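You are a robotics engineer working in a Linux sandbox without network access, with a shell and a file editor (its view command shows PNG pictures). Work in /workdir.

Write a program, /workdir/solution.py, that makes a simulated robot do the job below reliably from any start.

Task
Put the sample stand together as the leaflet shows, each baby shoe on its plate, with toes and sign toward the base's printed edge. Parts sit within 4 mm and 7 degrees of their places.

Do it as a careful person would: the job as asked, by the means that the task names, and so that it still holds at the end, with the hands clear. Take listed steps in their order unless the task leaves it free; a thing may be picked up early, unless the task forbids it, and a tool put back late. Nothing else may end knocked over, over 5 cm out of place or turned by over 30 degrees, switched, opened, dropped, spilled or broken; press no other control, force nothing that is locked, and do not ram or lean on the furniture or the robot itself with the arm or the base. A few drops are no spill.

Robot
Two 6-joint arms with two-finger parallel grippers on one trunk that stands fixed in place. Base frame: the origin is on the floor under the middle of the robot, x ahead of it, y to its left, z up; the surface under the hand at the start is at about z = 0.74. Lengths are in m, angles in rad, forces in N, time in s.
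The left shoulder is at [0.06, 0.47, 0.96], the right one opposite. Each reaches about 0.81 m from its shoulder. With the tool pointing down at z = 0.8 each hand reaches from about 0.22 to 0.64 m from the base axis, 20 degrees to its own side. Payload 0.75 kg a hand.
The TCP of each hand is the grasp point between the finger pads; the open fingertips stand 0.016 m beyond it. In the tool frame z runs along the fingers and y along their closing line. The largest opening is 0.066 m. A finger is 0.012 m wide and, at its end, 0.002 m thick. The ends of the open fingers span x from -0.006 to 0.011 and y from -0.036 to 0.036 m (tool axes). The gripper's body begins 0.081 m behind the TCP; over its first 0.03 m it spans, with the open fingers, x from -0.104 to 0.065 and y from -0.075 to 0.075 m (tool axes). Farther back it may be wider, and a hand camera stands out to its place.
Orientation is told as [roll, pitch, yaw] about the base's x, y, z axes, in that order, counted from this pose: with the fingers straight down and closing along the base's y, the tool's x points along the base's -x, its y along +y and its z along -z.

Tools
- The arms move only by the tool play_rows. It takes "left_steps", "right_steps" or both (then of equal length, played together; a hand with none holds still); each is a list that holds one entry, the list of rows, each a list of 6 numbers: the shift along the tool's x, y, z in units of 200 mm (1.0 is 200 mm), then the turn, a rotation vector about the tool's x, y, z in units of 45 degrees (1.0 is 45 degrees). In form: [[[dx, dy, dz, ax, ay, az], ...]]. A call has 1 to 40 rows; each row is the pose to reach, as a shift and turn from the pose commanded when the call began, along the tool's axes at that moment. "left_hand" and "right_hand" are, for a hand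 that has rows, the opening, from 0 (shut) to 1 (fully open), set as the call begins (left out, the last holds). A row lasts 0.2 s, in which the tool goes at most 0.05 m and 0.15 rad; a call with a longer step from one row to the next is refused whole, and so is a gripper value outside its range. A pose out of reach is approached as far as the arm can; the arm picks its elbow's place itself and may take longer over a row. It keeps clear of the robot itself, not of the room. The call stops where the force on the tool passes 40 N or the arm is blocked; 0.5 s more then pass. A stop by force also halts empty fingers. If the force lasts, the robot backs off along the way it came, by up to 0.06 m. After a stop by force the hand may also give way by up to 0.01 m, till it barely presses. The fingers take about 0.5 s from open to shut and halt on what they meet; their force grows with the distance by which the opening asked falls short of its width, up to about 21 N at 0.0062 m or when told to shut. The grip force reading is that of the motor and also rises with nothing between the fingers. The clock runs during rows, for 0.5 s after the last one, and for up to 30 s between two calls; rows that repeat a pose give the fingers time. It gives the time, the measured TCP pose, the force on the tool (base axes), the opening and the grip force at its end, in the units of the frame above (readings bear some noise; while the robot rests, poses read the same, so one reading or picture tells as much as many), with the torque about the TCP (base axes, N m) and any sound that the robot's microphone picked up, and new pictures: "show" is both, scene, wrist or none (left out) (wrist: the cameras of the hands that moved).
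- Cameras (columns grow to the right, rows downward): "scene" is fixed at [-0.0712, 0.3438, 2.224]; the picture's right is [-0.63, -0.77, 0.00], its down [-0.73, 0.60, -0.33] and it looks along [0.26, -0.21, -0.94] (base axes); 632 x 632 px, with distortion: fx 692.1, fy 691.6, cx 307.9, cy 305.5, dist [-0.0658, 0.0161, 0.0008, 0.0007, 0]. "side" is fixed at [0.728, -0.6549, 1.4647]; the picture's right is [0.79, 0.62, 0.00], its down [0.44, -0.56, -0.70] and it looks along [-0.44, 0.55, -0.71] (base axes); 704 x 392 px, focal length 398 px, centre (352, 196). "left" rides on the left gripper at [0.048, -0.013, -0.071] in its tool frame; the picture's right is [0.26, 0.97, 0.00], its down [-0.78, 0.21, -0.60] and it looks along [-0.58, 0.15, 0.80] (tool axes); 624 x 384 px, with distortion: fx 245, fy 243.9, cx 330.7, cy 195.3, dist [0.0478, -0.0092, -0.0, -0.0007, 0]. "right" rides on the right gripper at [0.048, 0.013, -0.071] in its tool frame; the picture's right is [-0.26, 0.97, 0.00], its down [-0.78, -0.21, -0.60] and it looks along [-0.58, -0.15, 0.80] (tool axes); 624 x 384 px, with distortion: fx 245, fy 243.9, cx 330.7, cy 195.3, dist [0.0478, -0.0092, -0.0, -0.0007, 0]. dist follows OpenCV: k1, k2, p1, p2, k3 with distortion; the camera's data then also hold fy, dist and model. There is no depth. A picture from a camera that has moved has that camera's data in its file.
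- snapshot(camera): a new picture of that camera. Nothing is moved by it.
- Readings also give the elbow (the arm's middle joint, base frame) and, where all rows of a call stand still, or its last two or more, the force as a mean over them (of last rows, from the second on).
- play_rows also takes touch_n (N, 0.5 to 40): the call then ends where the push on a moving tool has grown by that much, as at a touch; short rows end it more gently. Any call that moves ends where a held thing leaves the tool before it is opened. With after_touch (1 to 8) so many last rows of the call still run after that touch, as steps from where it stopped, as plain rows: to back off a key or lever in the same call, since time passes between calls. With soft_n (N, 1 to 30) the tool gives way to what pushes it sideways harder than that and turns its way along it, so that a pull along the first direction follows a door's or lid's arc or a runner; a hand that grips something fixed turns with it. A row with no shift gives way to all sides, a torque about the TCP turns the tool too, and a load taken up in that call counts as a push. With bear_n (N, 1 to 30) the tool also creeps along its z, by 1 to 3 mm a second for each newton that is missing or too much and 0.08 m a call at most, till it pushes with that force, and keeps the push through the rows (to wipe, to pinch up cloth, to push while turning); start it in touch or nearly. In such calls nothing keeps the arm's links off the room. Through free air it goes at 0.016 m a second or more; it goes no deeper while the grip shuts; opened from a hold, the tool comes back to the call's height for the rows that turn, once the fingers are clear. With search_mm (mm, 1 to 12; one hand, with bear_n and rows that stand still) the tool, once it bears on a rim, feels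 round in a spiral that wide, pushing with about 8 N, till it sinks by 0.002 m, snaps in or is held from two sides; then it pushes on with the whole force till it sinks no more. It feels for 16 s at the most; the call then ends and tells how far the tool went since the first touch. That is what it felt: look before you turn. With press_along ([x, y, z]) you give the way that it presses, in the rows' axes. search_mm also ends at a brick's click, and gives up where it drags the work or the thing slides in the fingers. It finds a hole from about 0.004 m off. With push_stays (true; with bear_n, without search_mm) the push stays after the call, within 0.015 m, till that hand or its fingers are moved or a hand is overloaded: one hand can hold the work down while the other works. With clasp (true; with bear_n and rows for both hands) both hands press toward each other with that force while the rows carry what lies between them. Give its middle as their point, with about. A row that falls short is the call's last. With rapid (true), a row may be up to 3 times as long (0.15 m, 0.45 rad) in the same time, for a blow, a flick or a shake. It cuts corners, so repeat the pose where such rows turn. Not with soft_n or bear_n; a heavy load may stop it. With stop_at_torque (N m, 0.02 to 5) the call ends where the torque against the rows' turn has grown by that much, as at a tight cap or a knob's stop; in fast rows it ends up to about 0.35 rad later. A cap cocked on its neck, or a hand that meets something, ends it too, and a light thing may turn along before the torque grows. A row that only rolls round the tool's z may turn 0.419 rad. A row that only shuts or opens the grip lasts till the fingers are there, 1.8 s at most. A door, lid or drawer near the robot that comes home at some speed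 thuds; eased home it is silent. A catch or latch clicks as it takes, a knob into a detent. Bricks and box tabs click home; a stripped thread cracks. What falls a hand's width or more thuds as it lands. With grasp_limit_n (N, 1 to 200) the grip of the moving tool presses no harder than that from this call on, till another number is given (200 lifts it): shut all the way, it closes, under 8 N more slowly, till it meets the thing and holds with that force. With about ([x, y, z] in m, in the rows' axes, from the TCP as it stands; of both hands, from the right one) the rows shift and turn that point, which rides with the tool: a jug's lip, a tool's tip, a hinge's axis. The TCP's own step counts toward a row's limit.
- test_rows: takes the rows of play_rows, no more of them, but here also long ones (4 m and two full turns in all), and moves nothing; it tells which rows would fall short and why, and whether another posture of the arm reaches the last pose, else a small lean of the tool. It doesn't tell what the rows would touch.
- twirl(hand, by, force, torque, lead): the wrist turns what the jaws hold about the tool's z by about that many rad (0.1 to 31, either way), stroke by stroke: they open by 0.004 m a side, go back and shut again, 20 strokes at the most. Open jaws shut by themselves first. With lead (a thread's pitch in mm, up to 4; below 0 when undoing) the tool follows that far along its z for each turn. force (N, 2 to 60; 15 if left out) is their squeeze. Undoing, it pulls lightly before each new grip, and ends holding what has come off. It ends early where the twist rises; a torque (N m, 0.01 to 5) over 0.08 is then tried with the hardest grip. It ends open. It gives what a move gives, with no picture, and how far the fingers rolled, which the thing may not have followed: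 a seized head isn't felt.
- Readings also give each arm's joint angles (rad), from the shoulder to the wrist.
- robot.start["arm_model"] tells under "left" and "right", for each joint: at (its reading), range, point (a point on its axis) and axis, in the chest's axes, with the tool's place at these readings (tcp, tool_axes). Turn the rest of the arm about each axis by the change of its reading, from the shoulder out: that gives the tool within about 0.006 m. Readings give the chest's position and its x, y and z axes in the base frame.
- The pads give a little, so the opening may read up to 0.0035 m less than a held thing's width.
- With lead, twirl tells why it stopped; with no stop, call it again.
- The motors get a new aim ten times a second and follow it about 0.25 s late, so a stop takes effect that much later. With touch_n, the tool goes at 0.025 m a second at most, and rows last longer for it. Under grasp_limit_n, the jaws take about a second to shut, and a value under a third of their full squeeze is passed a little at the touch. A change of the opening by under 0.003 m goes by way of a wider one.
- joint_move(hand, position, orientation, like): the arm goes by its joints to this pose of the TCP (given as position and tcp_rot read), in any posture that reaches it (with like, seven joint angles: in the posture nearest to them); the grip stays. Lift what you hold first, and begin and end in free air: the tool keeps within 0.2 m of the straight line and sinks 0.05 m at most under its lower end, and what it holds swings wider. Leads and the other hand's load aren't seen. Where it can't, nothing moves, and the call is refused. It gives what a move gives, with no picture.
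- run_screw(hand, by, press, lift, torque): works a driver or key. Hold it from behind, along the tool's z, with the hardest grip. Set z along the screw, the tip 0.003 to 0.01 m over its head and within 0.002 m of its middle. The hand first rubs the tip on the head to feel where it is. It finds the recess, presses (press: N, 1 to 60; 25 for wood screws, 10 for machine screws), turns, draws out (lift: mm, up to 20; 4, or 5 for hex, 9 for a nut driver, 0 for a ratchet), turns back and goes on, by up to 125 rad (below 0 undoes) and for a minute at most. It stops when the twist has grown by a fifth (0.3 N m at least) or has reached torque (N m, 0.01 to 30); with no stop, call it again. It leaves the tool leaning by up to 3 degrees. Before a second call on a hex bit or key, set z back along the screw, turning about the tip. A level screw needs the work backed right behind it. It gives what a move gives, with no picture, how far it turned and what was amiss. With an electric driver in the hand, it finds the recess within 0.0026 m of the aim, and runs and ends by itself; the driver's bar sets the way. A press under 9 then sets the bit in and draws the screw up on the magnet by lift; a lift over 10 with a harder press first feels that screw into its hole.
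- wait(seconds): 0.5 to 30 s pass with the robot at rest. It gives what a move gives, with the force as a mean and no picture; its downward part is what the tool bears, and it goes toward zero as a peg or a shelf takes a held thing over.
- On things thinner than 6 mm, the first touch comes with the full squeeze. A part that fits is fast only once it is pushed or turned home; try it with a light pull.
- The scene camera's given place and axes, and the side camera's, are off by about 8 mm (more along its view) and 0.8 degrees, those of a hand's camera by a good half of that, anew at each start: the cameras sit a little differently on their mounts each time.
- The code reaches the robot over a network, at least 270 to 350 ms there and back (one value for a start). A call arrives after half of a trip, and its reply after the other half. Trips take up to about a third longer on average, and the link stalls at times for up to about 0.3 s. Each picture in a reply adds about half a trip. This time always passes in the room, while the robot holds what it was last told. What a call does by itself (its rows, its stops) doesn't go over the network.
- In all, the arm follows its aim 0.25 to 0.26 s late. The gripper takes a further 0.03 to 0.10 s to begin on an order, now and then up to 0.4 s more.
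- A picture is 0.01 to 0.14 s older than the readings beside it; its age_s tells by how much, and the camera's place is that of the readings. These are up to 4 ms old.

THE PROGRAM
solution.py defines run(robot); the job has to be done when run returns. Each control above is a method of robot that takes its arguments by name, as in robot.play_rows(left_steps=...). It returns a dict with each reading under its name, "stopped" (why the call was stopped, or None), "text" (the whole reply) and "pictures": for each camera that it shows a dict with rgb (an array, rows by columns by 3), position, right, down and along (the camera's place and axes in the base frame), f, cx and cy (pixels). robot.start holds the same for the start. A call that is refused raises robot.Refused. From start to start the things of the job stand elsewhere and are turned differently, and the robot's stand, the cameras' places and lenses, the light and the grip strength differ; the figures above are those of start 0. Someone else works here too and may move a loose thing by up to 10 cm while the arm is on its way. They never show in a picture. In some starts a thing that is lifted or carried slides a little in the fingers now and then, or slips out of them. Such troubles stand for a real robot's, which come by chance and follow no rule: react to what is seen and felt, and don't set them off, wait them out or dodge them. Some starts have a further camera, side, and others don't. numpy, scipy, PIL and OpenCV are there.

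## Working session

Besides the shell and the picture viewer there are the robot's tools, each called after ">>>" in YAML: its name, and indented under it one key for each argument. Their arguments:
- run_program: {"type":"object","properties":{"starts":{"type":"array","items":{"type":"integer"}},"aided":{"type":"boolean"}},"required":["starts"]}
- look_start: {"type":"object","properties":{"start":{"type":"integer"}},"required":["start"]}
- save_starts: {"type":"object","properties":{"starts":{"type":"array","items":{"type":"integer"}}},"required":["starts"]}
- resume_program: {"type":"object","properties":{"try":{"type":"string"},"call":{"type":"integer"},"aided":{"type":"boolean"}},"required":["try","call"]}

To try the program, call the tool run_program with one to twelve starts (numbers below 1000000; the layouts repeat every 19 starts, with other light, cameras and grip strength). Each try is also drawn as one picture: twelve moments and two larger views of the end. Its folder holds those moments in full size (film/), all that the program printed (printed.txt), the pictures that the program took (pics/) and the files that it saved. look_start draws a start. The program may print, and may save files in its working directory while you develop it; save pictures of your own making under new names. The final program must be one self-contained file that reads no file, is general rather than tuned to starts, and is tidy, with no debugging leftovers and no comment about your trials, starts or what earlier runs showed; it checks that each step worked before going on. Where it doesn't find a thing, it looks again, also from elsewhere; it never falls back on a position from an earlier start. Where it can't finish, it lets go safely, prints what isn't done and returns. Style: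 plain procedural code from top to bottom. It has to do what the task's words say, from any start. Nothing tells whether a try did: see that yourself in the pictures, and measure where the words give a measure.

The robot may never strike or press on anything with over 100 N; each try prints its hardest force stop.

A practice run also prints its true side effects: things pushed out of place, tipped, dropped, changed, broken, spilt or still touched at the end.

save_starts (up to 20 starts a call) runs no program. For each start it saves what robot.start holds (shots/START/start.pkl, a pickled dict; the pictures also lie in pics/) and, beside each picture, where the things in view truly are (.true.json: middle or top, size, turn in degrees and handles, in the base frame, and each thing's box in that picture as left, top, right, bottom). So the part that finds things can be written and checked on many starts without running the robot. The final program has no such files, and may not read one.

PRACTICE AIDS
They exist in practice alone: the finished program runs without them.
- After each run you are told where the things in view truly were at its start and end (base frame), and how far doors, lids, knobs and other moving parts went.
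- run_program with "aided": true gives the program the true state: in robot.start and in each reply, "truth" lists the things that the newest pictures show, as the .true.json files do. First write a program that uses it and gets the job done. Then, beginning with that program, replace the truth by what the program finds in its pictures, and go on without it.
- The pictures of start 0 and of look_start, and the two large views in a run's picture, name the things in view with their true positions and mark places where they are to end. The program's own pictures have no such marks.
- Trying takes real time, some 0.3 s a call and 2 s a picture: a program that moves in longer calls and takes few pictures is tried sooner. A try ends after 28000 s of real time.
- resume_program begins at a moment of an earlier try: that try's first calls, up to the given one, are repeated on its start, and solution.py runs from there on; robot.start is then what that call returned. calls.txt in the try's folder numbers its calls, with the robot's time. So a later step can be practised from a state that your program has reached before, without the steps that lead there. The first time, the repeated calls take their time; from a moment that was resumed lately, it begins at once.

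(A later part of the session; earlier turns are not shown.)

```bash
cd /workdir; cat src/j_act.py; cat dev.py trace.py
```

```text
# ---------------------------------------------------------------- taking hold and letting go

SLIDE = spread((0.004, 0.08, 0.004), (0.005, 0.0002, 0.005))


def confirm(arm, thing, reply=None):
    """Look at a thing that the hand is about to go near; it may have been moved, or misjudged from afar."""
    views = look(arm, reply, skip=thing)
    spins = np.arange(8 if thing.kind == "sign post" else 4 if thing.kind in POST_LENGTH else 1) * np.pi / 8
    if not track_afresh(views, thing, thing.local @ turn(Z, spins), spread((0.01, 0.01, 0.12), (0.005, 0.005, 0.002)), loyalty=0.06):
        thing.misses = 9
        raise Trouble(f"the {thing.name} isn't seen where it was")


def pinch_in(part):
    """The pose, in a held part, of the spot between the finger pads."""
    return inverse(part.local) @ shift(*PINCH)


def in_fingers(arm, grip):
    return arm.width > grip.width - (0.007 if grip.width > 0.01 else 0.003)


def check_hold(arm, part, reply=None):
    """Look with a part in hand, and take in whether it has slid in the fingers."""
    if not in_fingers(arm, part.grip):
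        raise Trouble(f"the {part.name} is no longer in the {arm.name}")
    views = look(arm, reply, skip=part)
    before, was, tight = remember(), relative(part, arm.camera), doubt(part, arm.camera)
    for scale in (1, 3):
        if track_afresh(views, part, [part.local], SLIDE * scale, pinch_in(part)):
            moved = to_twist(inverse(was) @ relative(part, arm.camera))
            noise = tight + 2 * doubt(part, arm.camera) + 1e-8 * np.eye(6)
            if part.sightings > 1 or moved @ np.linalg.solve(noise, moved) > 14:
                return
            break
    recall(before)
    track_all(views, part)


def take_hold(arm, part, grip):
    """Come at a part, looking again on the way, and shut the fingers on it."""
    goal = lambda back: backed_off(where(part) @ grip.hand, back)
    planned = where(part)

    def as_planned(reply):
        confirm(arm, part, reply)
        distance, angle = apart(planned, where(part))
        return distance < 0.015 and angle < 0.12

    if not as_planned(travel(arm, goal(grip.back + 0.01), grip.opening, show="wrist", rest=3)):
        return False
    if not as_planned(glide(arm, [goal(grip.back)], show="wrist")):
        return False
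    arm.near = True
    look(arm, glide(arm, [goal(0.018)], show="wrist"))
    if part.seen is False and not as_planned(None):
        back_away(arm, grip.back)
        return False
    settle(arm, goal(0.018), PINCH, 0.002, 2)
    settle(arm, goal(0), PINCH, 0.0008, 3)
    set_fingers(arm, 0)
    if not in_fingers(arm, grip) or arm.width > grip.width + (0.012 if grip.rough else 0.004 if grip.width > 0.02 else 0.0015):
        part.misses = 9 * (holder_of(part) is None)
        raise Trouble(f"the {arm.name} has missed the {part.name}")
    attach(part, arm)
    part.grip, part.placed = grip, False
    # The fingers bring the part to their middle and, unless the grip is rough, turn it square.
    pinch, slant = pinch_in(part), np.abs(to_twist(inverse(grip.hand) @ grip.held)).max()
    loosen(part, spread((0.03 + slant, 0.01, 0.04 + slant), (0.0003, 0.003, 0.0003)), pinch)
    if not grip.rough:
        held = grip.held @ shift(*PINCH)
        miss = to_twist(inverse(held) @ pinch)
        soft = 3 if "shoe" in part.kind else 1
        measure((adjoint(inverse(pinch)) @ sensitivity(part, arm))[[0, 2, 4]], miss[[0, 2, 4]], np.multiply((0.012, 0.012, 0.0005), soft))
    return True


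def pick(arm, part, grip):
    make_way(arm)
    if take_hold(arm, part, grip):
        up = where(part)[:3, 2] if part.kind == "sign" else Z
        reply = glide(arm, [shift(*up * LIFT) @ where(arm)], 0.004, show="wrist")
        arm.near = False
        if grip.rough:
            pinch = pinch_in(part)
            turned = [part.local @ pose(position=pinch[:3, 3]) @ turn(Z, spin) @ pose(position=-pinch[:3, 3])
                      for spin in np.radians((0, -15, 15, -30, 30))]
            track_afresh(look(arm, reply, skip=part), part, turned, spread((0.06, 0.04, 0.1), 0.001), pinch)
        check_hold(arm, part, reply)


def back_away(arm, distance):
    """Draw the hand back along its fingers, or else straight up."""
    ways = [backed_off(where(arm), distance), shift(z=distance) @ where(arm), shift(z=0.02) @ backed_off(where(arm), 0.02)]
    rooms = [joint_room(solve(arm.side, straight(where(arm), way, 0.01))).min() for way in ways]
    reply = glide(arm, [ways[np.argmax(np.minimum(rooms, -0.03))]], 0.007, show="wrist")
    arm.near = False
    return reply


def let_go(arm, part, support):
    """Open the fingers and draw back; the part now rests on the support (None is the table)."""
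    attach(part, support)
    loosen(part, spread(0.025, (0.0008, 0.0008, 0.002)))
    set_fingers(arm, part.grip.opening)
    return back_away(arm, part.grip.back)


def carry(arm, part, place):
    """Bring the part in hand to a pose."""
    make_way(arm)
    check_hold(arm, part, travel(arm, place @ inverse(part.local), show="wrist", rest=3))


def put(arm, part, place):
    """Stand a part on the table, to take it up again with a better grip."""
    part.puts += 1
    carry(arm, part, shift(z=LIFT) @ place)
    arm.near = True
    check_hold(arm, part, glide(arm, [shift(z=0.008) @ place @ inverse(part.local)], show="wrist"))
    glide(arm, [shift(z=0.005) @ place @ inverse(part.local)])
    glide(arm, [shift(z=-0.002) @ place @ inverse(part.local)], 0.001, free=False)
    reply = let_go(arm, part, None)
    believe(part, None, place, spread((0.002, 0.002, 9), (9, 9, 0.0003)))
    confirm(arm, part, reply)


def pass_over(giver, part, place, grip):
    """Hold the part out for the other hand, and let go once that has it."""
    carry(giver, part, place)
    taker, first = other_arm(giver), part.grip
    loosen(part, spread(0.004, 0.0005))
    if take_hold(taker, part, grip):
        set_fingers(giver, first.opening)
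        back_away(giver, first.back)
        taker.near = False
        park(giver)
        loosen(part, SLIDE / 4, pinch_in(part))
        check_hold(taker, part)


# ---------------------------------------------------------------- setting parts in


def entry_of(name):
    """How a part goes in: tilted, it dips a corner short of the opening and slides on till it catches.

    A post rocks in its hole and goes along with the slide, so the slide has to outrun it.
    """
    diagonals, depth = [(1, 1), (-1, -1), (1, -1), (-1, 1)], BASE_TOP - HOLE_FLOOR
    rock = lambda length: (HOLE - POST) / depth * (length - depth / 2)
    if name in HOLES:
        return Bag(depth=depth, tilt=0.14, dip=0.0016, ways=diagonals, short=0.0016, past=0.0012)
    if name in PLATE_POSTS:
        past = rock(POST_LENGTH[PLATE_POSTS[name]]) + 0.0015
        return Bag(depth=SOCKET_DEPTH, tilt=-0.14, dip=0.0028, ways=diagonals, short=0.0022, past=past)
    return Bag(depth=SIGN_POST_TOP - SLOT_FLOOR, tilt=0.2, dip=0.001, ways=[(0, 1), (0, -1)], short=0.0015,
               past=rock(SIGN_POST_TOP) + 0.001)


def sight_host(arm, part, host, reply):
    check_hold(arm, part, reply)
    for thing in (host, WORLD.things["base"]):
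        if thing.seen is False and thing.misses > 1 and not host.seen:
            thing.misses = 9
            raise Trouble(f"the {thing.name} isn't seen where it was")


def nearest_symmetry(part):
    host, seat = seat_of(part.name)
    return min(symmetries(part.kind), key=lambda symmetry: apart(seat @ symmetry, relative(part, host))[1])


def offset_from_seat(part):
    """The twist from the nearest of a part's proper poses to its pose, in the axes of its seat."""
    host, seat = seat_of(part.name)
    return to_twist(inverse(seat) @ relative(part, host) @ inverse(nearest_symmetry(part)))


def is_seated(part):
    """What sits in a hole or socket can't be off sideways, so there the pictures get more leeway."""
    off = offset_from_seat(part)
    sideways = 0.003 if part.name in SHOE_PLATES or part.name == "sign" else 0.006
    return np.hypot(*off[3:5]) < sideways and abs(off[5]) < 0.0035 and np.linalg.norm(off[:3]) < 0.1


def take_as_upright(part):
    """A post rights itself in its hole, and the plate with it; both may stay turned a little."""
    base, seat = seat_of(part.name)
    spin = turn(Z, np.clip(offset_from_seat(part)[2], -0.09, 0.09) * (part.kind not in POST_LENGTH))
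    relocate(part, base, seat @ spin @ nearest_symmetry(part), spread((0.005, 0.005, 0.02), 0.0003))


def went_in(arm, part, host):
    """Whether the part in hand is down in its seat, and the sign not beside a post that has given way."""
    if part.kind == "sign":
        loosen(host, spread(0.02, 0.0002))
    check_hold(arm, part)
    off = offset_from_seat(part)
    if part.kind == "sign":
        take_as_upright(host)
    return off[5] < 0.005 and (part.kind != "sign" or np.abs(off[3:5]).max() < 0.0028)


def insert(arm, part, symmetry):
    """Work the part in hand into its hole, socket or slot, and push it home."""
    (host, seat), entry = seat_of(part.name), entry_of(part.name)
    mouth = lambda: where(host) @ seat @ shift(z=entry.depth)
    height = lambda: (inverse(mouth()) @ where(part) @ inverse(symmetry))[2, 3]

    def hand_at(way, along, z, tilt=1.0):
        lean = turn(unit(np.cross(Z, (*way, 0))), entry.tilt * tilt)
        return mouth() @ shift(*np.multiply(way, along), z) @ lean @ symmetry @ inverse(part.local)

    for attempt in range(4):
        q = solve(arm.side, np.array([hand_at(way, 0, 0) for way in entry.ways]))
        gaps = clearance(*robot_balls(arm.side, q, arm.width), obstacles())
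        ease = np.minimum(joint_room(q) / 0.15, 1) + np.minimum(gaps / 0.012, 1)
        ease[(attempt + part.troubles) % len(q)] += 0.3
        way, wider = entry.ways[ease.argmax()], 0.0005 * attempt
        short, past, over = -entry.short - wider, entry.past + wider, entry.dip + 0.003
        sight_host(arm, part, host, glide(arm, [hand_at(way, short, over + 0.006)], show="wrist"))
        arm.near = True
        sight_host(arm, part, host, glide(arm, [hand_at(way, short, over)], show="wrist"))
        settle(arm, hand_at(way, short, over), (part.local @ inverse(symmetry))[:3, 3], 0.0005)
        glide(arm, [hand_at(way, short, -0.0015)], 0.001, free=False)
        glide(arm, [hand_at(way, past, -0.003)], 0.0007, free=False)
        glide(arm, [hand_at(way, past - 0.0007, -0.0045)], 0.001, free=False)
        if height() < -0.0015:
            glide(arm, [hand_at(way, past / 3, -0.0065, 0.3), hand_at(way, 0, -0.008, 0)], 0.0015, free=False)
            for _ in range(6):
                was = height()
                glide(arm, [hand_at(way, 0, max(was - 0.006, -entry.depth - 0.002), 0)], 0.002, free=False)
                if height() > was - 0.001:
                    break
            if went_in(arm, part, host):
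                return
        glide(arm, [shift(z=over + 0.004 - height()) @ where(arm)], 0.003)
    raise Trouble(f"the {part.name} doesn't go in")


def lower_shoe(arm, shoe):
    """Set the shoe down on its plate, again if it is seen to have come down off its spot."""
    plate, seat = seat_of(shoe.name)
    hand_at = lambda z: where(plate) @ seat @ shift(z=z) @ inverse(shoe.local)
    sight_host(arm, shoe, plate, glide(arm, [hand_at(0.025)], show="wrist"))
    arm.near = True
    for _ in range(3):
        sight_host(arm, shoe, plate, glide(arm, [hand_at(0.01)], 0.005, show="wrist"))
        settle(arm, hand_at(0.009), shoe.local[:3, 3], 0.0006)
        check_hold(arm, shoe, glide(arm, [hand_at(-0.0012)], 0.0015, free=False, show="wrist"))
        off = offset_from_seat(shoe)
        if np.hypot(*off[3:5]) < 0.0016 and off[5] < 0.0025:
            break


def set_in(arm, part, index):
    """Carry a part to its seat, set it in, let go and check."""
    (host, seat), symmetry = seat_of(part.name), symmetries(part.kind)[index]
    carry(arm, part, shift(z=HOVER) @ where(host) @ seat @ symmetry)
    watch(arm, part, shift(z=0.015) @ where(host) @ seat @ symmetry, WORLD.things.get(PLATE_POSTS.get(part.name), host))
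    sight_host(arm, part, host, None)
    if part.name in SHOE_PLATES:
        lower_shoe(arm, part)
    else:
        insert(arm, part, symmetry)
    look(arm, let_go(arm, part, host))
    if not part.seen:
        look_over(arm, part, 1, (0.12, 0.22))
    if not part.seen:
        confirm(arm, part)
    part.placed = is_seated(part)
    if not part.placed:
        raise Trouble(f"the {part.name} isn't in its place")
    if host.kind == "base":
        take_as_upright(part)


# ---------------------------------------------------------------- the job


def recover(part):
    """After a trouble: get the hands free, and learn what has become of the part."""
    part.troubles += 1
    for arm in WORLD.arms.values():
        if not arm.in_step:
            get_in_step(arm)
        holds = holder_of(part) is arm
        if holds and not in_fingers(arm, part.grip):
            attach(part, None)
            part.known, holds = False, False
        if holds and arm.near:
            glide(arm, [shift(z=0.03) @ where(arm)], 0.004)
        elif arm.near:
            set_fingers(arm, max(min(arm.width + 0.02, OPENING), WORLD.grips[part.kind].opening))
            back_away(arm, 0.06)
        arm.near = False


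def update_lost(part):
    """Find the part again if it is lost, and any other loose thing that has gone from its spot."""
    for thing in WORLD.things.values():
        loose = thing.parent is None and thing.kind not in ("leaflet", "block")
        if thing is part and not thing.known or loose and thing.known and thing.misses > 3:
            if not find_again(thing, fallen=not thing.known) and thing is part:
                raise Defeat(f"the {part.name} can't be found")
            thing.misses = 0
        elif thing is part and thing.misses > 3 and not holder_of(thing):
            attach(thing, None)
            thing.known = False
            return update_lost(part)


def bring_home(part, step):
    """Carry a part to its place, in as many steps as that takes."""
    for _ in range(16):
        try:
            update_lost(part)
            step = step or next_step(part, goals_of(part.name))
            if step.what == "pick":
                pick(step.arm, part, step.grip)
            elif step.what == "put":
                put(step.arm, part, step.place)
            elif step.what == "pass":
                pass_over(step.arm, part, step.place, step.grip)
            elif step.what == "seat":
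                set_in(step.arm, part, step.index)
            else:
                raise Trouble(f"no way is seen to bring the {part.name} to its place")
        except Trouble as trouble:
            print(f"{part.name}: {trouble}")
            if step and step.what == "pick" and not holder_of(part) and part.misses < 4:
                part.shunned = part.shunned + 1.5 * (np.abs(WORLD.grips[part.kind].hand - step.grip.hand).max((1, 2)) < 0.2)
            recover(part)
        if part.placed:
            return
        step = None
    raise Defeat(f"the {part.name} won't come to its place")


def not_done():
    return [name for names in STEPS for name in names if name not in WORLD.things or not WORLD.things[name].placed]


def assemble():
    for names in STEPS:
        while todo := [name for name in names if name in not_done()]:
            bring_home(*easiest(todo))


def check_stand():
    """Look the stand over with both hands, and mark the shoes and the sign if they are out of place."""
    parts = [WORLD.things[name] for name in (*SHOE_PLATES, "sign")]
    points, views, seen = np.vstack([edge_points(part, 25) for part in parts]), [], set()
    for part in parts:
        loosen(part, spread(0.01, 0.001))
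    for arm in WORLD.arms.values():
        make_way(arm)
        for _ in range(2):
            views += look_at(arm, points, (0.2, 0.3), views, subjects=parts)
            seen |= {part for part in parts if part.seen}
    for part in parts:
        if part not in seen and part.misses:
            arm = min(WORLD.arms.values(), key=lambda arm: np.linalg.norm(SHOULDER[arm.side] - middle(part)))
            make_way(arm)
            found = track_afresh(look_over(arm, part, 1, (0.14, 0.24)), part, [part.local], spread(0.06, 0.005))
            part.misses = 0 if found else 9
        part.placed = part.misses < 9 and is_seated(part)


def clear_hands():
    """Put down what is still held, and draw the arms back."""
    for part in [thing for thing in WORLD.things.values() if holder_of(thing)]:
        recover(part)
        if arm := holder_of(part):
            blocks = obstacles(part)
            places = table_places(part, blocks)
            grip = Bag(held=inverse(part.local)[None], back=part.grip.back, opening=part.grip.opening)
            put(arm, part, places[grip_costs(arm, places, grip, blocks).argmin()])
    for arm in WORLD.arms.values():
        park(arm)


def run(robot):
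    try:
        get_ready(robot)
        WORLD.grips = {kind: make_grips(kind) for kind in (*HOLES, "plate", *SHOE_PLATES, "sign")}
        find_everything()
        for _ in range(3):
            assemble()
            check_stand()
            if not not_done():
                break
    except (Trouble, Defeat, robot.Refused) as reason:
        print(f"stopped: {reason}")
    try:
        clear_hands()
    except (Trouble, robot.Refused) as reason:
        print(f"the hands may not be clear: {reason}")
    print("not in place: " + ", ".join(not_done()) if not_done() else "the stand is put together")
import pickle,glob,time,sys,os,resource
np.set_printoptions(precision=1,suppress=True,linewidth=170)
NM={'stand base':'base','shoe plate':'plate','purple sign':'sign','sign block':'block','post rack':'rack','yellow baby shoe':'yellow shoe','pink baby shoe':'pink shoe','light blue baby shoe':'blue shoe'}
U=np.array([57.3,57.3,57.3,1e3,1e3,1e3])
def tpose(t):
    n=NM.get(t['name'],t['name']); s=SHAPES[n]; c=(s.low+s.high)/2
    P=pose(position=t['centre'])@turn(Z,np.radians(t['yaw']))@pose(position=-c)
    if P[2,3]<.747: P[2,3]=.746 if n=='sign' else .745 if P[2,3]>.743 else .74
    return n,P
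def overlay(view,fits,sc=2):
    im=cv2.resize((255*(view.rgb/255.)**.7).astype(np.uint8),None,fx=sc,fy=sc,interpolation=cv2.INTER_CUBIC)
    for f in fits:
        if f is None: continue
        for u,w in zip(f.lines.pixels,f.worth):
            cv2.circle(im,tuple(int(x) for x in np.round(((u+.5)*sc-.5)*16)),14,(0,255,0) if w>.4 else (0,80,255) if w>.12 else (255,0,0),-1,cv2.LINE_AA,4)
    return im
def truth_of(th,T):
    c=middle(th); tt=[t for t in T if th.kind==NM.get(t['name'],t['name']) and 'size' in t]
    if not tt: return None
    t=min(tt,key=lambda t:np.linalg.norm(t['centre']-c)); R=where(th); yaw=np.degrees(np.arctan2(R[1,0],R[0,0]))
    m=90 if th.kind in POST_LENGTH else 180 if th.kind in('sign post','rack','block') else 360
    return (c-t['centre'])*1e3,(yaw-t['yaw']+m/2)%m-m/2,t
def tap(robot):
    """log all replies"""
    WORLD.log=[]; WORLD.truth={}
    def keep(r):
        for t in r.get('truth',[]):
            if 'size' in t: WORLD.truth[t['name'],tuple(t['centre'])]=t
    keep(robot.start)
    R=Bag(start=robot.start,Refused=robot.Refused)
    def wrap(n):
        def f(**k):
            r=getattr(robot,n)(**k); keep(r)
            WORLD.log.append((n,k,{**r,'pictures':{c:{**p,'rgb':None} for c,p in r.get('pictures',{}).items()}}))
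            for c,p in r.get('pictures',{}).items(): cv2.imwrite(f'st/{len(WORLD.log):03d}{c}.png',p['rgb'][...,::-1])
            return r
        return f
    for n in('play_rows','snapshot','joint_move','wait'): setattr(R,n,wrap(n))
    return R
def aid_init():
    k=0
    for t in WORLD.truth.values():
        n,P=tpose(t); key=n
        if n=='plate': k+=1; key=f'plate {k}'
        th=add_thing(key,n); relocate(th,None,P,spread((.002,.002,.02),(.003,.003,.0003))); th.known=True
    WORLD.unknown=[]
SHOT=[0]
def shot(view,tag):
    SHOT[0]+=1; cv2.imwrite(f'o{SHOT[0]:02d}_{tag}.png',overlay(view,[t.fit for t in WORLD.things.values() if getattr(t,'seen',None) is not None])[::-1,::-1,::-1])
import sys,traceback,functools
_run=run; LOG=open('trace.txt','w')
def say(*a): print(*a,file=LOG,flush=True)
_print=print
def print(*a,**k):
    _print(*a,**k)
    if 'file' not in k: say('!!',*a)
def last_truth():
    T={}
    for n,k,r in WORLD.log[-3:] or []:
        for name in {t['name'] for t in r.get('truth',[])}: T[name]=[t for t in r['truth'] if t['name']==name]
    return [t for v in T.values() for t in v]
def err(t):
    e=truth_of(t,last_truth()) if t.known else None
    if not e: return '-'
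    b=WORLD.things['base']; eb=truth_of(b,[x for n,k,r in WORLD.log[::-1] for x in r.get('truth',[]) if x['name']=='stand base'][:1]) if b.known and t is not b else None
    d=e[0]-(eb[0] if eb else 0)
    return '('+','.join(f'{v:.0f}' for v in d)+f')y{e[1]:.0f}t{e[2]["tilt"]}'
def brief(v):
    if isinstance(v,Bag): return getattr(v,'name',None) or ('grip '+gdesc(v) if hasattr(v,'held') else getattr(v,'what','.'))
    if isinstance(v,np.ndarray) and v.shape==(4,4): return str(v[:3,3]*1e3)
    return '' if isinstance(v,(dict,list,np.ndarray)) else str(v)
def gdesc(g):
    H=g.held; p=apply(H,PINCH[None])[0]; return f"({p[0]*1e3:.0f},{p[1]*1e3:.0f},{p[2]*1e3:.0f})p{np.degrees(np.arctan2(-H[2,0],-H[2,2])):.0f}s{g.slant:.1f}"
def traced(n):
    f=globals()[n]
    def g(*a,**k):
        if n!='watch': say(f'#{len(WORLD.log)}',n,*[brief(v) for v in a])
        for v in a[::-1]:
            if isinstance(v,Bag) and hasattr(v,'kind') and n!='find_again': WORLD.focus=v
        if n in('find_again','recover'): dump(n)
        r=f(*a,**k)
        if n=='set_in': say('   seated',SEAT[0])
        if n=='watch' and not a[0].watched: say('!! unwatched')
        if n=='check_stand': say('   final',*[f'{x[:4]} {offset_from_seat(WORLD.things[x])*U}' for x in (*SHOE_PLATES,'sign')])
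        if n=='find_again': say('   found',r,f'{a[0].support:.2f}',err(a[0]))
        return r
    globals()[n]=g
for n in('pick','put','pass_over','set_in','find_again','recover','watch','check_stand','clear_hands'): traced(n)
SEAT=[0]; _is=is_seated
def is_seated(p):
    SEAT[0]=offset_from_seat(p)*U; return _is(p)
def dump(tag):
    flat=lambda n:{k:(('@',v.name) if isinstance(v,Bag) and hasattr(v,'at') else vars(v) if k=='grip' else v) for k,v in vars(n).items() if k not in('shape','fit','rays')}
    pickle.dump(dict(nodes=[flat(n) for n in WORLD.nodes],cov=WORLD.cov,unknown=WORLD.unknown,spots=getattr(WORLD,'table_spots',None)),open(f'st/{len(WORLD.log):03d}{tag}.pkl','wb'))
os.makedirs('st',exist_ok=True)
FITS={}; _track=track
def track(view,thing):
    r=_track(view,thing)
    if r is not None: FITS[view.camera.name,thing.name]=(r,thing.fit)
    else: FITS.pop((view.camera.name,thing.name),None)
    return r
def after_look(views,tag):
    t=getattr(WORLD,'focus',None)
    if t is None: return
    o=f'  #{len(WORLD.log)} {tag} w{views[-1].camera.parent.width*1e3:.1f}'
    fs=lambda x:','.join((lambda r:'-' if not r else f'{"T" if r[0] else "F"}{r[1].support*100:.0f}/{r[1].surprise:.0f}')(FITS.get((v.camera.name,x.name))) for v in views)
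    for x in [t]+([seat_of(t.name)[0]] if t.name in sum(ALL,[]) and (holder_of(t) or t.parent) else []): o+=f" | {x.name[:6]} {fs(x)} {err(x)}"
    o+=''.join(f' [{x.name} {fs(x)}]' for x in WORLD.things.values() if x.seen is False and x is not t)
    say(o)
    for v,s in zip(views[::-1],('','w')):
        cv2.imwrite(f'o{len(WORLD.log):03d}{s}.jpg',overlay(v,[f[1] for (c,n),f in FITS.items() if c==v.camera.name])[::-1,::-1,::-1])
ALL=[list(s) for s in STEPS]
_rem,_rec,_conf=remember,recall,confirm
def remember(): return (*_rem(),dict(FITS))
def recall(m): _rec(m); FITS.clear(); FITS.update(m[2])
def confirm(arm,thing,reply=None):
    was=thing.local
    try: _conf(arm,thing,reply)
    finally:
        m=to_twist(inverse(was)@thing.local)*U; after_look(WORLD.last_views,'conf'+(f' MOVED{m}' if np.abs(m).max()>5 else ''))
_look,_hold,_glide,_find=look,check_hold,glide,find_everything
def look(arm,reply=None,skip=None):
    FITS.clear(); dump('look'); v=_look(arm,reply,skip); WORLD.last_views=v
    if skip is None: after_look(v,'look')
    return v
def check_hold(arm,part,reply=None):
    was=part.local; _hold(arm,part,reply); m=to_twist(inverse(was)@part.local)*U
    after_look(WORLD.last_views,'hold'+(f' MOVED{m}' if np.abs(m).max()>1.5 else ''))
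def glide(arm,goals,*a,**k):
    r=_glide(arm,goals,*a,**k); t=getattr(WORLD,'focus',None)
    if k.get('free') is False and t and holder_of(t): say(f'    #{len(WORLD.log)} at',offset_from_seat(t)*U,'miss',(goals[-1][:3,3]-where(arm)[:3,3])*1e3)
    return r
def find_everything():
    try: _find()
    finally:
        o=''
        for th in WORLD.things.values():
            e=truth_of(th,WORLD.truth.values()) if th.known else None
            o+=f"{th.name} "+(f"{getattr(th,'support',0):.2f} " if th.known else 'MISSING ')+(f"{np.linalg.norm(e[0]):.0f}/{e[1]:.0f}; " if e else '; ')
        say(f'#{len(WORLD.log)} FOUND',o)
def run(robot):
    t0=time.time(); robot=tap(robot)
    try: _run(robot)
    except Exception: say('!!',traceback.format_exc()); _print(traceback.format_exc()[-400:])
    finally:
        say('real',round(time.time()-t0),'cpu',round(time.process_time()),'MB',resource.getrusage(resource.RUSAGE_SELF).ru_maxrss//1024); pickle.dump((robot.start,WORLD.log),open('log.pkl','wb'))
```

```bash
cd /workdir; cat sm.py seg.sh ov.py ed.py ld.py; ls runs | tail -5; ls runs/019* | head -30
```

```text
"""summary of runs: python3 sm.py RUN [starts]"""
import pickle,sys,glob,re,numpy as np
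np.set_printoptions(precision=0,suppress=True,linewidth=170)
NOM={'short post':[(-100,-25,32.5)],'medium post':[(0,-25,47.5)],'long post':[(100,-25,62.5)],'sign post':[(0,82,96)],'shoe plate':[(-100,-25,58.5),(0,-25,88.5),(100,-25,118.5)],
 'yellow baby shoe':[(-100,-20.5,98.5)],'pink baby shoe':[(0,-20.5,128.5)],'light blue baby shoe':[(100,-20.5,158.5)],'purple sign':[(0,82,210)]}
for run in sorted(glob.glob(f'/workdir/runs/{int(sys.argv[1]):03d}_*'),key=lambda r:int(r.split('start')[-1])):
    s=run.split('start')[-1]
    if sys.argv[2:] and s not in sys.argv[2:]: continue
    L=open(run+'/trace.txt').read().split('\n'); print('=====',s,L[-2]); last=''
    for l in L:
        m=re.match(r' *#(\d+)',l); last=m.group(1) if m else last
        if 'FOUND' in l:
            bad=[p for p in l.split('FOUND')[1].split(';') if 'MISSING' in p or (re.search(r'(\d+)/(-?\d+)',p) and 'leaflet' not in p and (int(re.search(r'(\d+)/(-?\d+)',p)[1])>14 or abs(int(re.search(r'(\d+)/(-?\d+)',p)[2]))>6))]
            print(l.split('FOUND')[0],'found',';'.join(bad))
        elif l.startswith('!!') or '   found' in l or l.startswith('  File') or 'Error' in l: print(last,l[:150])
        elif re.search(r'^#\d+ (put|pass_over)',l): print(l[:70])
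        elif 'MOVED' in l and max(abs(float(x)) for x in re.search(r'MOVED\[(.*?)\]',l)[1].split())>4.5: print(re.sub(r'\s+',' ',l)[:130])
    att={}
    cur=None
    for l in L:
        m=re.match(r'#\d+ set_in \w+ hand (.*) \d',l)
        if m: cur=m[1]
        if ' at [' in l and cur and 'shoe' not in cur:
            v=[float(x) for x in re.search(r'at \[(.*?)\]',l)[1].split()]; att.setdefault(cur,[]).append(np.hypot(v[0],v[1])>4)
    print('  tries',{k:sum(v)//3 for k,v in att.items() if sum(v)>=6})
    try: start,log=pickle.load(open(run+'/log.pkl','rb'))
    except Exception: continue
    T={}
    for n,a,r in log:
        for name in {t['name'] for t in r.get('truth',[])}: T[name]=[t for t in r['truth'] if t['name']==name]
    if 'stand base' not in T: continue
    B=T['stand base'][0]; y=np.radians(B['yaw']); R=np.array([[np.cos(y),np.sin(y),0],[-np.sin(y),np.cos(y),0],[0,0,1]]); o=''
    for name in NOM:
        for t in T.get(name,[]):
            p=R@(np.array(t['centre'])-B['centre'])*1e3+(0,0,12); d=min((p-n for n in NOM[name]),key=np.linalg.norm)
            m=90 if 'post' in name else 360; dy=(t['yaw']-B['yaw']+(0 if 'sign' in name else 180)+m/2)%m-m/2
            if np.linalg.norm(d)>2.2 or abs(dy)>3 or t['tilt']>1: o+=f" {name} {d} y{dy:.0f} t{t['tilt']};"
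    print('  end:',o)
#!/bin/bash
# seg.sh RUN START FROM TO
awk -v a=$3 -v b=$4 '{ if (match($0,/#[0-9]+/)) n=substr($0,RSTART+1,RLENGTH-1)+0; if (n>=a && n<=b) print }' /workdir/runs/$(printf %03d $1)_start$2/trace.txt | sed 's/  */ /g; s/\[ /[/g; s/ \]/]/g' | cut -c1-${5:-150}
import sys,cv2,numpy as np,glob
from mont import sheet
r,s=sys.argv[1].split('/'); run=f'/workdir/runs/{int(r):03d}_start{s}'; ns=sys.argv[2:]
ims=[cv2.imread(f'{run}/o{n.zfill(4 if n[-1]=="w" else 3)}.jpg')[...,::-1] for n in ns]
sheet('a',ims,cols=2 if len(ns)>1 else 1,sc=0.55 if len(ns)>1 else 0.8,flip=False,labels=ns)
def sub(f,a,b,n=1):
    f='/workdir/'+f; s=open(f).read(); assert s.count(a)>=1,(f,a); open(f,'w').write(s.replace(a,b) if n==0 else s.replace(a,b,n))
def block(f,a,b,new):
    f='/workdir/'+f; s=open(f).read(); i=s.index(a); j=s.index(b,i+1) if b else len(s); open(f,'w').write(s[:i]+new+s[j:])
import glob,os
os.environ['OMP_NUM_THREADS']=os.environ['OPENBLAS_NUM_THREADS']='1'
for f in sorted(glob.glob('/workdir/src/[a-z]_*.py')): exec(compile(open(f).read(),f,'exec'))
exec(open('/workdir/dev.py').read())
from mont import sheet
def open_run(r,s):
    global RUN,START,LOGS
    RUN=f'/workdir/runs/{r:03d}_start{s}'; START,LOGS=pickle.load(open(RUN+'/log.pkl','rb'))
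    WORLD.cov,WORLD.nodes,WORLD.arms,WORLD.cameras,WORLD.things,WORLD.unknown=np.zeros((0,0)),[],{},{},{},[]
    for side in SIDES:
        arm=WORLD.arms[side]=add_arm(side,solve(side,read_pose(START,side)))
        arm.camera,arm.lag=add_camera(side,START['pictures'][side],arm),JOINT_LAG.copy(); arm.width,arm.near,arm.watched=START[side+'_grip_width'],False,False
def reply(k):
    r=dict(LOGS[k-1][2]); r['pictures']={c:{**p,'rgb':np.ascontiguousarray(cv2.imread(f'{RUN}/st/{k:03d}{c}.png')[...,::-1])} for c,p in r['pictures'].items()}; return r
def load_state(k,tag='look'):
    d=pickle.load(open(f'{RUN}/st/{k:03d}{tag}.pkl','rb')); rays={n:c.rays for n,c in WORLD.cameras.items()}
    nodes=[Bag(**n) for n in d['nodes']]; by={n.name:n for n in nodes}
    for n in nodes:
        for a,v in list(vars(n).items()):
            if isinstance(v,tuple) and len(v)==2 and v[0]=='@': setattr(n,a,by[v[1]])
        if hasattr(n,'grip'): n.grip=Bag(**n.grip)
        if hasattr(n,'kind'): n.shape=SHAPES[n.kind]; n.fit=None
        if n.name in rays: n.rays=rays[n.name]
    WORLD.nodes,WORLD.cov,WORLD.unknown,WORLD.table_spots=nodes,d['cov'],d['unknown'],d['spots']
    WORLD.arms={n.side:n for n in nodes if n.side}; WORLD.things={n.name:n for n in nodes if hasattr(n,'kind')}; WORLD.cameras={n.name:n for n in nodes if n.name in rays}
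def truth_at(k):
    T={}
    for n,a,r in LOGS[:k]:
        for name in {t['name'] for t in r.get('truth',[])}: T[name]=[t for t in r['truth'] if t['name']==name]
    return [t for v in T.values() for t in v]
019_start2
019_start3
019_start4
019_start6
019_start8
runs/019_start11:
calls.txt
film
film.png
log.pkl
o038.jpg
o039.jpg
o040.jpg
o044.jpg
o045.jpg
o048.jpg
o048w.jpg
o050.jpg
o050w.jpg
o052.jpg
o052w.jpg
o063.jpg
o063w.jpg
o066.jpg
o066w.jpg
o068.jpg
o069.jpg
o070.jpg
o075.jpg
o076.jpg
o079.jpg
o079w.jpg
o081.jpg
o081w.jpg
o083.jpg
```

```bash
cd /workdir; for s in 6 8 12; do python3 sm.py 19 $s | grep -v "hold MOVED" | cut -c1-170| head -24; done; grep -n "set_in" runs/019_start6/trace.txt | head -12
```

```text
===== 6 real 2465 cpu 137 MB 291
#30  found 
 #171 conf MOVED[ 0.1 0.1 179.3 7.1 0.7 3.4] w35.9 | sign p T68/15 (5,8,3)y-2t0
 #172 conf MOVED[-0.2 0.3 2. 5.6 -0.4 -3.4] w35.9 | sign p T60/5 (6,2,-0)y0t0
370 !! yellow shoe: the low plate isn't seen where it was
#398 put right hand pink shoe [ 349.1 -232.3  740. ]
447 !! pink shoe: the pink shoe isn't in its place
493 !! pink shoe: the pink shoe isn't in its place
520 !! pink shoe: the middle plate isn't seen where it was
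555 !! pink shoe: the pink shoe isn't in its place
601 !! pink shoe: the pink shoe isn't in its place
628 !! pink shoe: the middle plate isn't seen where it was
647 !! pink shoe: the middle plate isn't seen where it was
666 !! pink shoe: the middle plate isn't seen where it was
704 !! pink shoe: the pink shoe isn't in its place
704 !! stopped: the pink shoe won't come to its place
704 !! not in place: pink shoe, blue shoe, sign
  tries {'short post': np.int64(3), 'medium post': np.int64(3), 'sign post': np.int64(2), 'low plate': np.int64(3), 'middle plate': np.int64(2)}
  end:  yellow baby shoe [-2. -2.  0.] y0 t0; pink baby shoe [-2. -8.  0.] y2 t0; light blue baby shoe [-240. -163. -125.] y101 t0; purple sign [  80. -349. -169.] y-107 
===== 8 real 3772 cpu 235 MB 672
#36  found  rack MISSING ; sign post 0.76 6/-14
#136 put left hand short post [616.1 390.2 740. ]
 #142 conf MOVED[-0.1 -0.1 9.6 -1.8 1.3 0. ] w36.5 | short T72/4 (-1,1,1)y10t0
 #143 conf MOVED[ 0.3 0. -9. 1. -2. -0.1] w36.5 | short T85/9 (1,-1,1)y1t0 [sign post F33/1]
152    found True 0.68 (15,-2,0)y65t0
 #178 conf MOVED[ 0. 0.1 114.5 5.4 -9.9 1.6] w35.9 | sign p T86/10 (4,-2,2)y-0t0
#301 put left hand high plate [464.4 424.7 740. ]
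362 !! high plate: the high plate doesn't go in
#463 put right hand yellow shoe [409.5   6.1 740. ]
515 !! yellow shoe: the yellow shoe isn't in its place
#561 put right hand pink shoe [409.5   6.1 740. ]
 #570 conf MOVED[-0.1 -0. 0.6 0.7 -6. 1.9] w65.6 | pink s T51/2 (-2,1,-1)y-1t0
596 !! pink shoe: the middle plate isn't seen where it was
634 !! pink shoe: the pink shoe isn't in its place
679 !! pink shoe: the pink shoe isn't in its place
706 !! pink shoe: the middle plate isn't seen where it was
#707 put left hand pink shoe [410.5  26.2 740. ]
#748 pass_over right hand sign [377.2  59.3 932.2] grip (-20,0,52)p40s
817 !! yellow shoe: the low plate isn't seen where it was
836 !! yellow shoe: the left hand was stopped: stopped in row 9 (left hand): the force on the tool passed its limit at 45 N (the readings are from after t
853 !! yellow shoe: the left hand was stopped: stopped in row 9 (left hand): the force on the tool passed its limit at 44 N (the readings are from after t
870 !! yellow shoe: the left hand was stopped: stopped in row 10 (left hand): the force on the tool passed its limit at 41 N (the readings are from after 
896 !! yellow shoe: the left hand was stopped: stopped in row 9 (left hand): the force on the tool passed its limit at 43 N (the readings are from after t
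===== 12 real 2889 cpu 167 MB 288
#30  found  rack 0.39 47/1; sign post 0.75 3/19
136 !! medium post: the medium post doesn't go in
 #197 conf MOVED[ 0. 0. -7.7 -0.1 -0.3 -0.1] w36.0 | sign p T71/17 (-0,0,0)y3t0
457 !! blue shoe: the blue shoe isn't in its place
 #459 conf MOVED[ 0.1 -0.8 1.7 3.1 -3.3 -7.3] w66.0 | blue s T38/14 (2,7,4)y0t0 | high p T51/1 (1,-0,0)y-0t0
483 !! blue shoe: the high plate isn't seen where it was
#522 put right hand yellow shoe [378.5   7.7 740. ]
#583 put right hand pink shoe [392.    9.9 740. ]
638 !! pink shoe: the pink shoe isn't in its place
666 !! pink shoe: the middle plate isn't seen where it was
#667 put left hand pink shoe [380.6 371.2 740. ]
716 !! pink shoe: the pink shoe isn't in its place
762 !! pink shoe: the pink shoe isn't in its place
789 !! pink shoe: the middle plate isn't seen where it was
#790 put left hand pink shoe [403.4 -33.7 740. ]
826 !! pink shoe: the middle plate isn't seen where it was
826 !! stopped: the pink shoe won't come to its place
#827 put left hand pink shoe [398.7 -34.3 740. ]
835 !! not in place: pink shoe, sign
  tries {'short post': np.int64(3), 'medium post': np.int64(5), 'sign post': np.int64(2), 'low plate': np.int64(3), 'middle plate': np.int64(3), 'high plate': np.int64(4)
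  end:  yellow baby shoe [-2. -7.  0.] y-3 t0; pink baby shoe [ -65. -196.  -95.] y72 t0; light blue baby shoe [-3. -4.  1.] y-1 t0; purple sign [ 107. -315. -169.] y-79 
7:#37 set_in left hand short post 2
37:#89 set_in left hand medium post 0
67:#143 set_in left hand long post 0
91:#178 set_in left hand sign post 0
116:#223 set_in left hand low plate 0
145:#276 set_in left hand middle plate 0
172:#323 set_in left hand high plate 0
191:#353 set_in right hand yellow shoe 0
201:#371 set_in right hand yellow shoe 0
225:#411 set_in right hand pink shoe 0
246:#457 set_in left hand pink shoe 0
267:#503 set_in left hand pink shoe 0
```

```bash
cd /workdir; ./seg.sh 19 6 37 112; echo; ./seg.sh 19 6 223 300; echo ; ./seg.sh 19 12 85 150
```

```text
 #37 hold w15.2 | short T85/2 (6,2,-1)y-0t0 | base - (1,-5,0)y-0t0
#37 set_in left hand short post 2
 #39 hold w15.2 | short T75/0 (-2,1,-0)y-0t0 | base T89/1 (1,-4,0)y-0t0
 #42 hold w15.2 | short T85/0,T69/1 (-0,2,1)y-0t0 | base T68/2,T91/1 (1,-4,-0)y-0t0
 #44 hold w15.2 | short T90/0,T70/1 (-0,2,1)y-0t7 | base T68/1,T84/0 (1,-4,-0)y-0t0
 #46 hold w15.2 | short T90/0,T66/0 (-0,1,1)y1t7 | base T70/1,T77/0 (1,-4,-0)y-0t0
 #48 at [-5.8 6.1 -0. -2.3 -2.3 19.3] miss [0.4 0.6 -1.8]
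 #49 at [-6. 5.9 -0.3 -1.1 -2.3 19.] miss [2.3 3.2 -3.]
 #50 at [-6.2 5.7 -0.2 -0.3 -2.4 19.] miss [0.8 2.5 -4.4]
 #53 hold w15.2 | short T84/0,T66/1 (-0,1,1)y1t9 | base T63/1,T91/0 (1,-4,-0)y-0t0
 #55 hold w15.2 | short T83/0,T68/0 (0,1,0)y0t9 | base T64/1,T89/1 (1,-4,-0)y-0t0
 #59 at [5.8 -5.4 -0.1 2.2 1.8 19.7] miss [-0.3 0.4 -2.2]
 #60 at [5.7 -5.5 0.7 1.9 0.5 19.5] miss [-3.8 -1.9 -3.5]
 #61 at [5.8 -5.8 0.3 1.7 -0.2 19.2] miss [-2.7 -0.6 -4.7]
 #64 hold w15.2 | short T91/0,T67/1 (0,1,1)y-0t7 | base T63/0,T82/0 (1,-4,-0)y-0t0
 #66 hold w15.2 | short T88/0,T72/1 (-0,1,0)y-0t7 | base T67/0,T81/1 (1,-4,-0)y-0t0
 #68 at [5.5 5.4 -0. -2. 1.9 20.1] miss [-0.3 0.6 -2.6]
 #69 at [6.1 6.2 0.3 -0.2 0.4 16.1] miss [1.9 -2.3 -0.1]
 #70 at [6.2 6.3 0.3 -0.2 0.4 14.4] miss [1.1 -1.5 0.1]
 #71 at [-0. 0.1 0.3 -0.2 -0. 11.3] miss [0.1 0. -0.3]
 #72 at [0.2 0.1 0. -0.1 0.2 4.9] miss [0. -0.1 0.5]
 #73 at [0.1 0. 0.1 0.1 -0.1 2.3] miss [-0.2 0.2 -3.4]
 #74 at [-0. 0.3 0.2 0.1 -0.2 2.2] miss [-0.3 0.2 -4.3]
 #76 hold MOVED[0.1 0.9 0. -1.2 -0.2 -10.1] w15.2 | short -,T76/4 (1,1,-10)y-0t2 | base T63/0,T83/0 (2,-4,-0)y-0t0
 #79 look w35.9 | short T91/13,T81/4 (-0,1,-0)y-0t0 | base T64/1,T89/0 (2,-4,-0)y-0t0
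 seated [-0.3 0. 0.4 0.7 0.1 0.6]
#79 pick left hand medium post grip (0,0,69)p20s0.0
 #82 conf w35.9 | medium T88/3 (4,-2,-1)y-2t0
 #83 conf w35.9 | medium T91/1 (4,-2,-1)y-1t0
 #84 look w35.9 | medium T89/0 (4,-2,-1)y-1t0
 #89 hold MOVED[-0.8 0.5 0. -1.9 -0.7 0.5] w15.0 | medium T82/4 (4,-1,-1)y-1t1 | base - (2,-4,-0)y-0t0
#89 set_in left hand medium post 0
 #90 hold w15.0 | medium T81/0 (0,1,-0)y-0t0 | base T83/1 (2,-4,-0)y-0t0
 #93 hold w15.0 | medium T86/0,T79/1 (-1,1,1)y-0t0 | base T81/2,T83/0 (2,-4,-0)y-1t0
 #95 hold w15.0 | medium T85/0,T78/1 (-1,-0,-0)y-1t8 | base T82/1,T82/1 (2,-4,-0)y-1t0
 #97 hold w15.0 | medium T84/0,T76/1 (-0,0,1)y-1t8 | base T81/1,T80/1 (2,-4,-0)y-0t0
 #103 at [-5.7 5.9 0. -2. -2.4 19.2] miss [0.1 0.8 -1.7]
 #104 at [-6.1 5.3 -0. 1.4 -2.9 19.2] miss [0.4 3.5 -3.2]
 #105 at [-6.4 4.9 -0.3 3.6 -2.8 18.6] miss [-2. 2.5 -4.1]
 #108 hold MOVED[0.2 2.8 0.3 -3.5 0.4 0.7] w15.0 | medium T86/0,T75/1 (-0,-0,1)y-1t7 | base T80/0,T80/1 (2,-4,-0)y-0t0
 #110 hold w15.0 | medium T88/0,T79/1 (-1,1,-0)y-1t8 | base T81/2,T78/1 (2,-4,-0)y-0t0
 #112 at [5.4 -6. -0. 3.1 1.9 19.5] miss [-0.6 -0.1 -2.]

 #223 hold w51.6 | low pl T78/5 (4,3,0)y-1t1 | base - (2,-4,-0)y-1t0
#223 set_in left hand low plate 0
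 #224 hold w51.6 | low pl T78/2 (-1,2,2)y-1t1 | base T76/1 (2,-4,-0)y-1t0
 #227 hold w51.6 | low pl T69/1,T78/7 (-1,1,0)y-1t1 | base T69/0,T88/0 (2,-4,-0)y-1t0
 #229 hold w51.6 | low pl T78/1,T79/2 (-0,1,1)y-1t9 | base T69/2,T89/0 (2,-4,-0)y-1t0
 #231 hold w51.6 | low pl T75/1,T82/3 (-1,1,0)y-1t9 | base T71/1,T87/0 (2,-4,-0)y-1t0
 #235 at [5.6 -5.5 0.1 -2.6 -1.9 14.9] miss [-0.2 0.3 -2.4]
 #236 at [5.7 -5.2 0.4 -1.6 0.4 15.] miss [-4.8 -2.8 -4.]
 #237 at [5.8 -5.4 0. -1.3 0.8 14.8] miss [-4. -1.7 -5.3]
 #240 hold w51.6 | low pl T72/1,T77/10 (-1,1,1)y-1t7 | base T77/0,T89/0 (2,-4,-0)y-1t0
 #242 hold w51.6 | low pl T69/0,T77/7 (-1,1,0)y-1t8 | base T79/0,T87/1 (2,-4,-0)y-1t0
 #244 at [-5.7 5.7 0.3 3. 3.3 14.8] miss [0.4 0.6 -2.3]
 #245 at [-5.2 5.9 -0.2 -1.4 0.1 15.3] miss [2.7 3.7 -4.2]
 #246 at [-5.3 5.9 -0.5 -1.4 -0.5 14.9] miss [2. 2.4 -5.4]
 #249 hold w51.7 | low pl T75/1,T79/3 (-1,1,0)y-0t9 | base T67/0,T90/0 (2,-4,-0)y-1t0
 #251 hold w51.7 | low pl T76/1,T78/3 (-0,1,1)y-1t9 | base T70/0,T93/0 (2,-4,-0)y-1t0
 #256 at [-5.7 -5.3 0. -4.4 3.1 14.5] miss [-1. 0. -2.]
 #257 at [-5.1 -5.2 0.1 3. -3. 13.3] miss [-1.2 1.2 -2.3]
 #258 at [-5.1 -5.3 0.1 3. -2.8 12.2] miss [-0.5 0.7 -2.7]
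 #259 at [0. 0.3 -0.1 -0.2 0.3 7.] miss [-0.1 0.3 -1.]
 #260 at [0.2 -0. -0. 0.4 0.7 2.2] miss [0.4 0.6 -1.3]
 #261 at [0.1 -0. 0.2 -0.7 -0.4 1.7] miss [-0.7 -0.4 -3.7]
 #263 hold w51.7 | low pl T79/0,T79/2 (-0,1,1)y-0t1 | base T72/0,T87/0 (2,-4,-0)y-1t0
 #266 look w66.1 | low pl T76/0,T78/3 (-0,1,1)y-0t0 | base T69/0,T89/0 (2,-4,-0)y-1t0
 seated [0.3 0.8 0.3 -0.1 -0.8 1.4]
#266 pick left hand middle plate grip (0,-26,16)p-20s0.0
 #269 conf w66.1 | middle T68/3 (7,3,1)y-1t0
 #270 conf w66.1 | middle T66/1 (7,3,1)y-1t0
 #271 look w66.1 | middle T62/1 (7,3,1)y-1t0
 #276 hold MOVED[-0.3 1.7 0.3 -0.8 0.4 -0.3] w50.0 | middle T81/8 (7,4,-0)y-1t0 | base - (2,-4,-0)y-1t0
#276 set_in left hand middle plate 0
 #278 hold w50.0 | middle T84/3 (-1,0,1)y-1t2 | base T89/0 (2,-4,-0)y-1t0
 #281 hold w50.0 | middle T63/0,T76/10 (-1,0,1)y-1t2 | base T54/0,T93/1 (2,-4,-0)y-1t0
 #283 hold w50.0 | middle T60/2,T81/4 (-1,-1,1)y-1t10 | base T49/3,T87/0 (2,-4,-0)y-1t0
 #285 hold w50.0 | middle T56/0,T82/5 (-0,-1,1)y-1t10 | base T56/2,T91/0 (2,-4,-0)y-1t0
 #291 at [5.5 -5.6 0.2 -1.7 -2.4 14.] miss [0.5 -0.2 -1.6]
 #292 at [5.5 -5.7 0.5 2. 1. 10.3] miss [-2.6 -3.5 0.6]
 #293 at [5.5 -5.9 0.2 2.7 1.2 9.9] miss [-1.4 -2.6 -0.4]
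 #294 at [-0.2 -0.5 0.3 0.7 -2.9 4.9] miss [0.5 -2.9 1.]
 #295 at [-0.1 0.1 0.1 -2.7 -0.9 4.] miss [-2.7 -0.7 -5.1]
 #297 hold MOVED[7.5 -0.3 0.5 -0.2 1.8 2.7] w50.0 | middle T62/4,T84/2 (-1,-1,1)y-1t7 | base T46/1,T86/1 (2,-4,-0)y-1t0
 #300 hold w50.0 | middle T62/1,T83/2 (-0,-0,1)y-0t7 | base T49/0,T88/1 (2,-4,-0)y-1t0

 #85 look w35.7 | short T75/0,T77/0 (0,-0,-0)y1t0 | base T67/0,T77/2 (-3,3,-0)y-0t0
 seated [-0.4 -0.2 0.1 0.3 0.2 0.7]
#85 pick left hand medium post grip (0,0,69)p20s0.0
 #87 conf w35.7 | medium T86/2 (0,-0,-1)y2t0 [rack F27/6]
 #88 conf w35.7 | medium T86/0 (1,0,-1)y2t0 [rack F26/2]
 #89 look w35.7 | medium T86/1 (1,0,-1)y2t0
 #93 hold w14.9 | medium T85/1 (1,-0,-1)y0t1 | base T83/0 (-4,2,-0)y-0t0 [rack F23/1]
#93 set_in left hand medium post 0
 #94 hold w14.9 | medium T62/2 (0,-0,-0)y1t0 | base T81/0 (-4,2,-0)y-0t0
 #97 hold w14.8 | medium T81/0,T55/2 (-0,-0,0)y1t0 | base T74/1,T81/1 (-4,2,-0)y-0t0
 #99 hold w14.8 | medium T79/0,T52/1 (0,-0,-0)y1t8 | base T74/1,T81/1 (-4,3,-0)y-0t0
 #101 hold w14.8 | medium T83/0,T53/1 (0,1,1)y1t8 | base T79/1,T79/1 (-4,3,-0)y-0t0
 #103 at [-5.8 5.6 -0.1 -1.9 -1.6 19.2] miss [0.4 -0.1 -1.7]
 #104 at [-5.8 5.8 -0.3 -0.5 -1.6 19.3] miss [1.8 2.4 -3.2]
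 #105 at [-5.9 5.6 -0.1 0.6 -2. 19.] miss [0.2 2.1 -4.5]
 #108 hold w14.8 | medium T70/0,T56/2 (0,0,1)y2t8 | base T80/0,T79/0 (-4,3,-0)y-0t0
 #110 hold w14.8 | medium T71/0,T59/1 (0,1,0)y2t9 | base T79/0,T81/1 (-4,3,-0)y-0t0
 #114 at [5.5 -5.9 0.1 2.5 1.2 19.5] miss [-0.1 0.7 -2.]
 #115 at [5.7 -6.2 0.3 2.7 0.4 19.4] miss [-4. -1.7 -3.3]
 #116 at [5.6 -6.4 0.3 3.2 -0.6 19.4] miss [-3.4 -0. -4.8]
 #119 hold w14.8 | medium T82/0,T55/1 (0,0,1)y2t9 | base T78/0,T79/0 (-4,3,-0)y-0t0
 #121 hold w14.8 | medium T84/0,T59/1 (1,0,1)y2t9 | base T78/0,T86/0 (-4,3,-0)y-0t0
 #124 at [5.7 5.4 0.1 -2.3 2.2 19.5] miss [0. 0.4 -2.1]
 #125 at [5.5 5.7 0.7 1.3 -0.5 18.2] miss [0.6 -2. -2.2]
 #126 at [5.8 6.1 0.5 1.3 -0.7 18.1] miss [-0.5 -0.6 -3.5]
 #129 hold w14.9 | medium T82/0,T61/5 (0,0,0)y2t6 | base T78/0,T79/1 (-4,3,-0)y-0t0
 #131 hold w14.9 | medium T84/0,T60/2 (-0,0,0)y2t7 | base T78/0,T80/0 (-4,3,-0)y-0t0
 #134 at [-6. -5.7 0.3 3.3 -3.6 19.5] miss [-0.2 0.1 -2.]
 #135 at [-6.2 -6.1 0.1 -0.2 0.2 19.1] miss [-1.8 2. -3.]
 #136 at [-6.1 -6.2 0.2 0.2 0.3 17.8] miss [-1.4 1.3 -3.2]
!! medium post: the medium post doesn't go in
#137 recover medium post
#138 set_in left hand medium post 0
 #140 hold w14.8 | medium T60/2 (-0,0,0)y3t1 | base T79/0 (-4,3,-0)y-0t0
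 #143 hold w14.8 | medium T84/0,T56/2 (1,0,1)y3t1 | base T76/1,T81/0 (-4,3,-0)y-0t0
 #145 hold w14.8 | medium T82/0,T64/2 (0,1,0)y3t7 | base T76/0,T82/0 (-4,3,-0)y-0t0
 #147 hold w14.8 | medium T81/0,T65/3 (1,0,1)y3t8 | base T75/2,T77/1 (-4,3,-0)y-0t0
```

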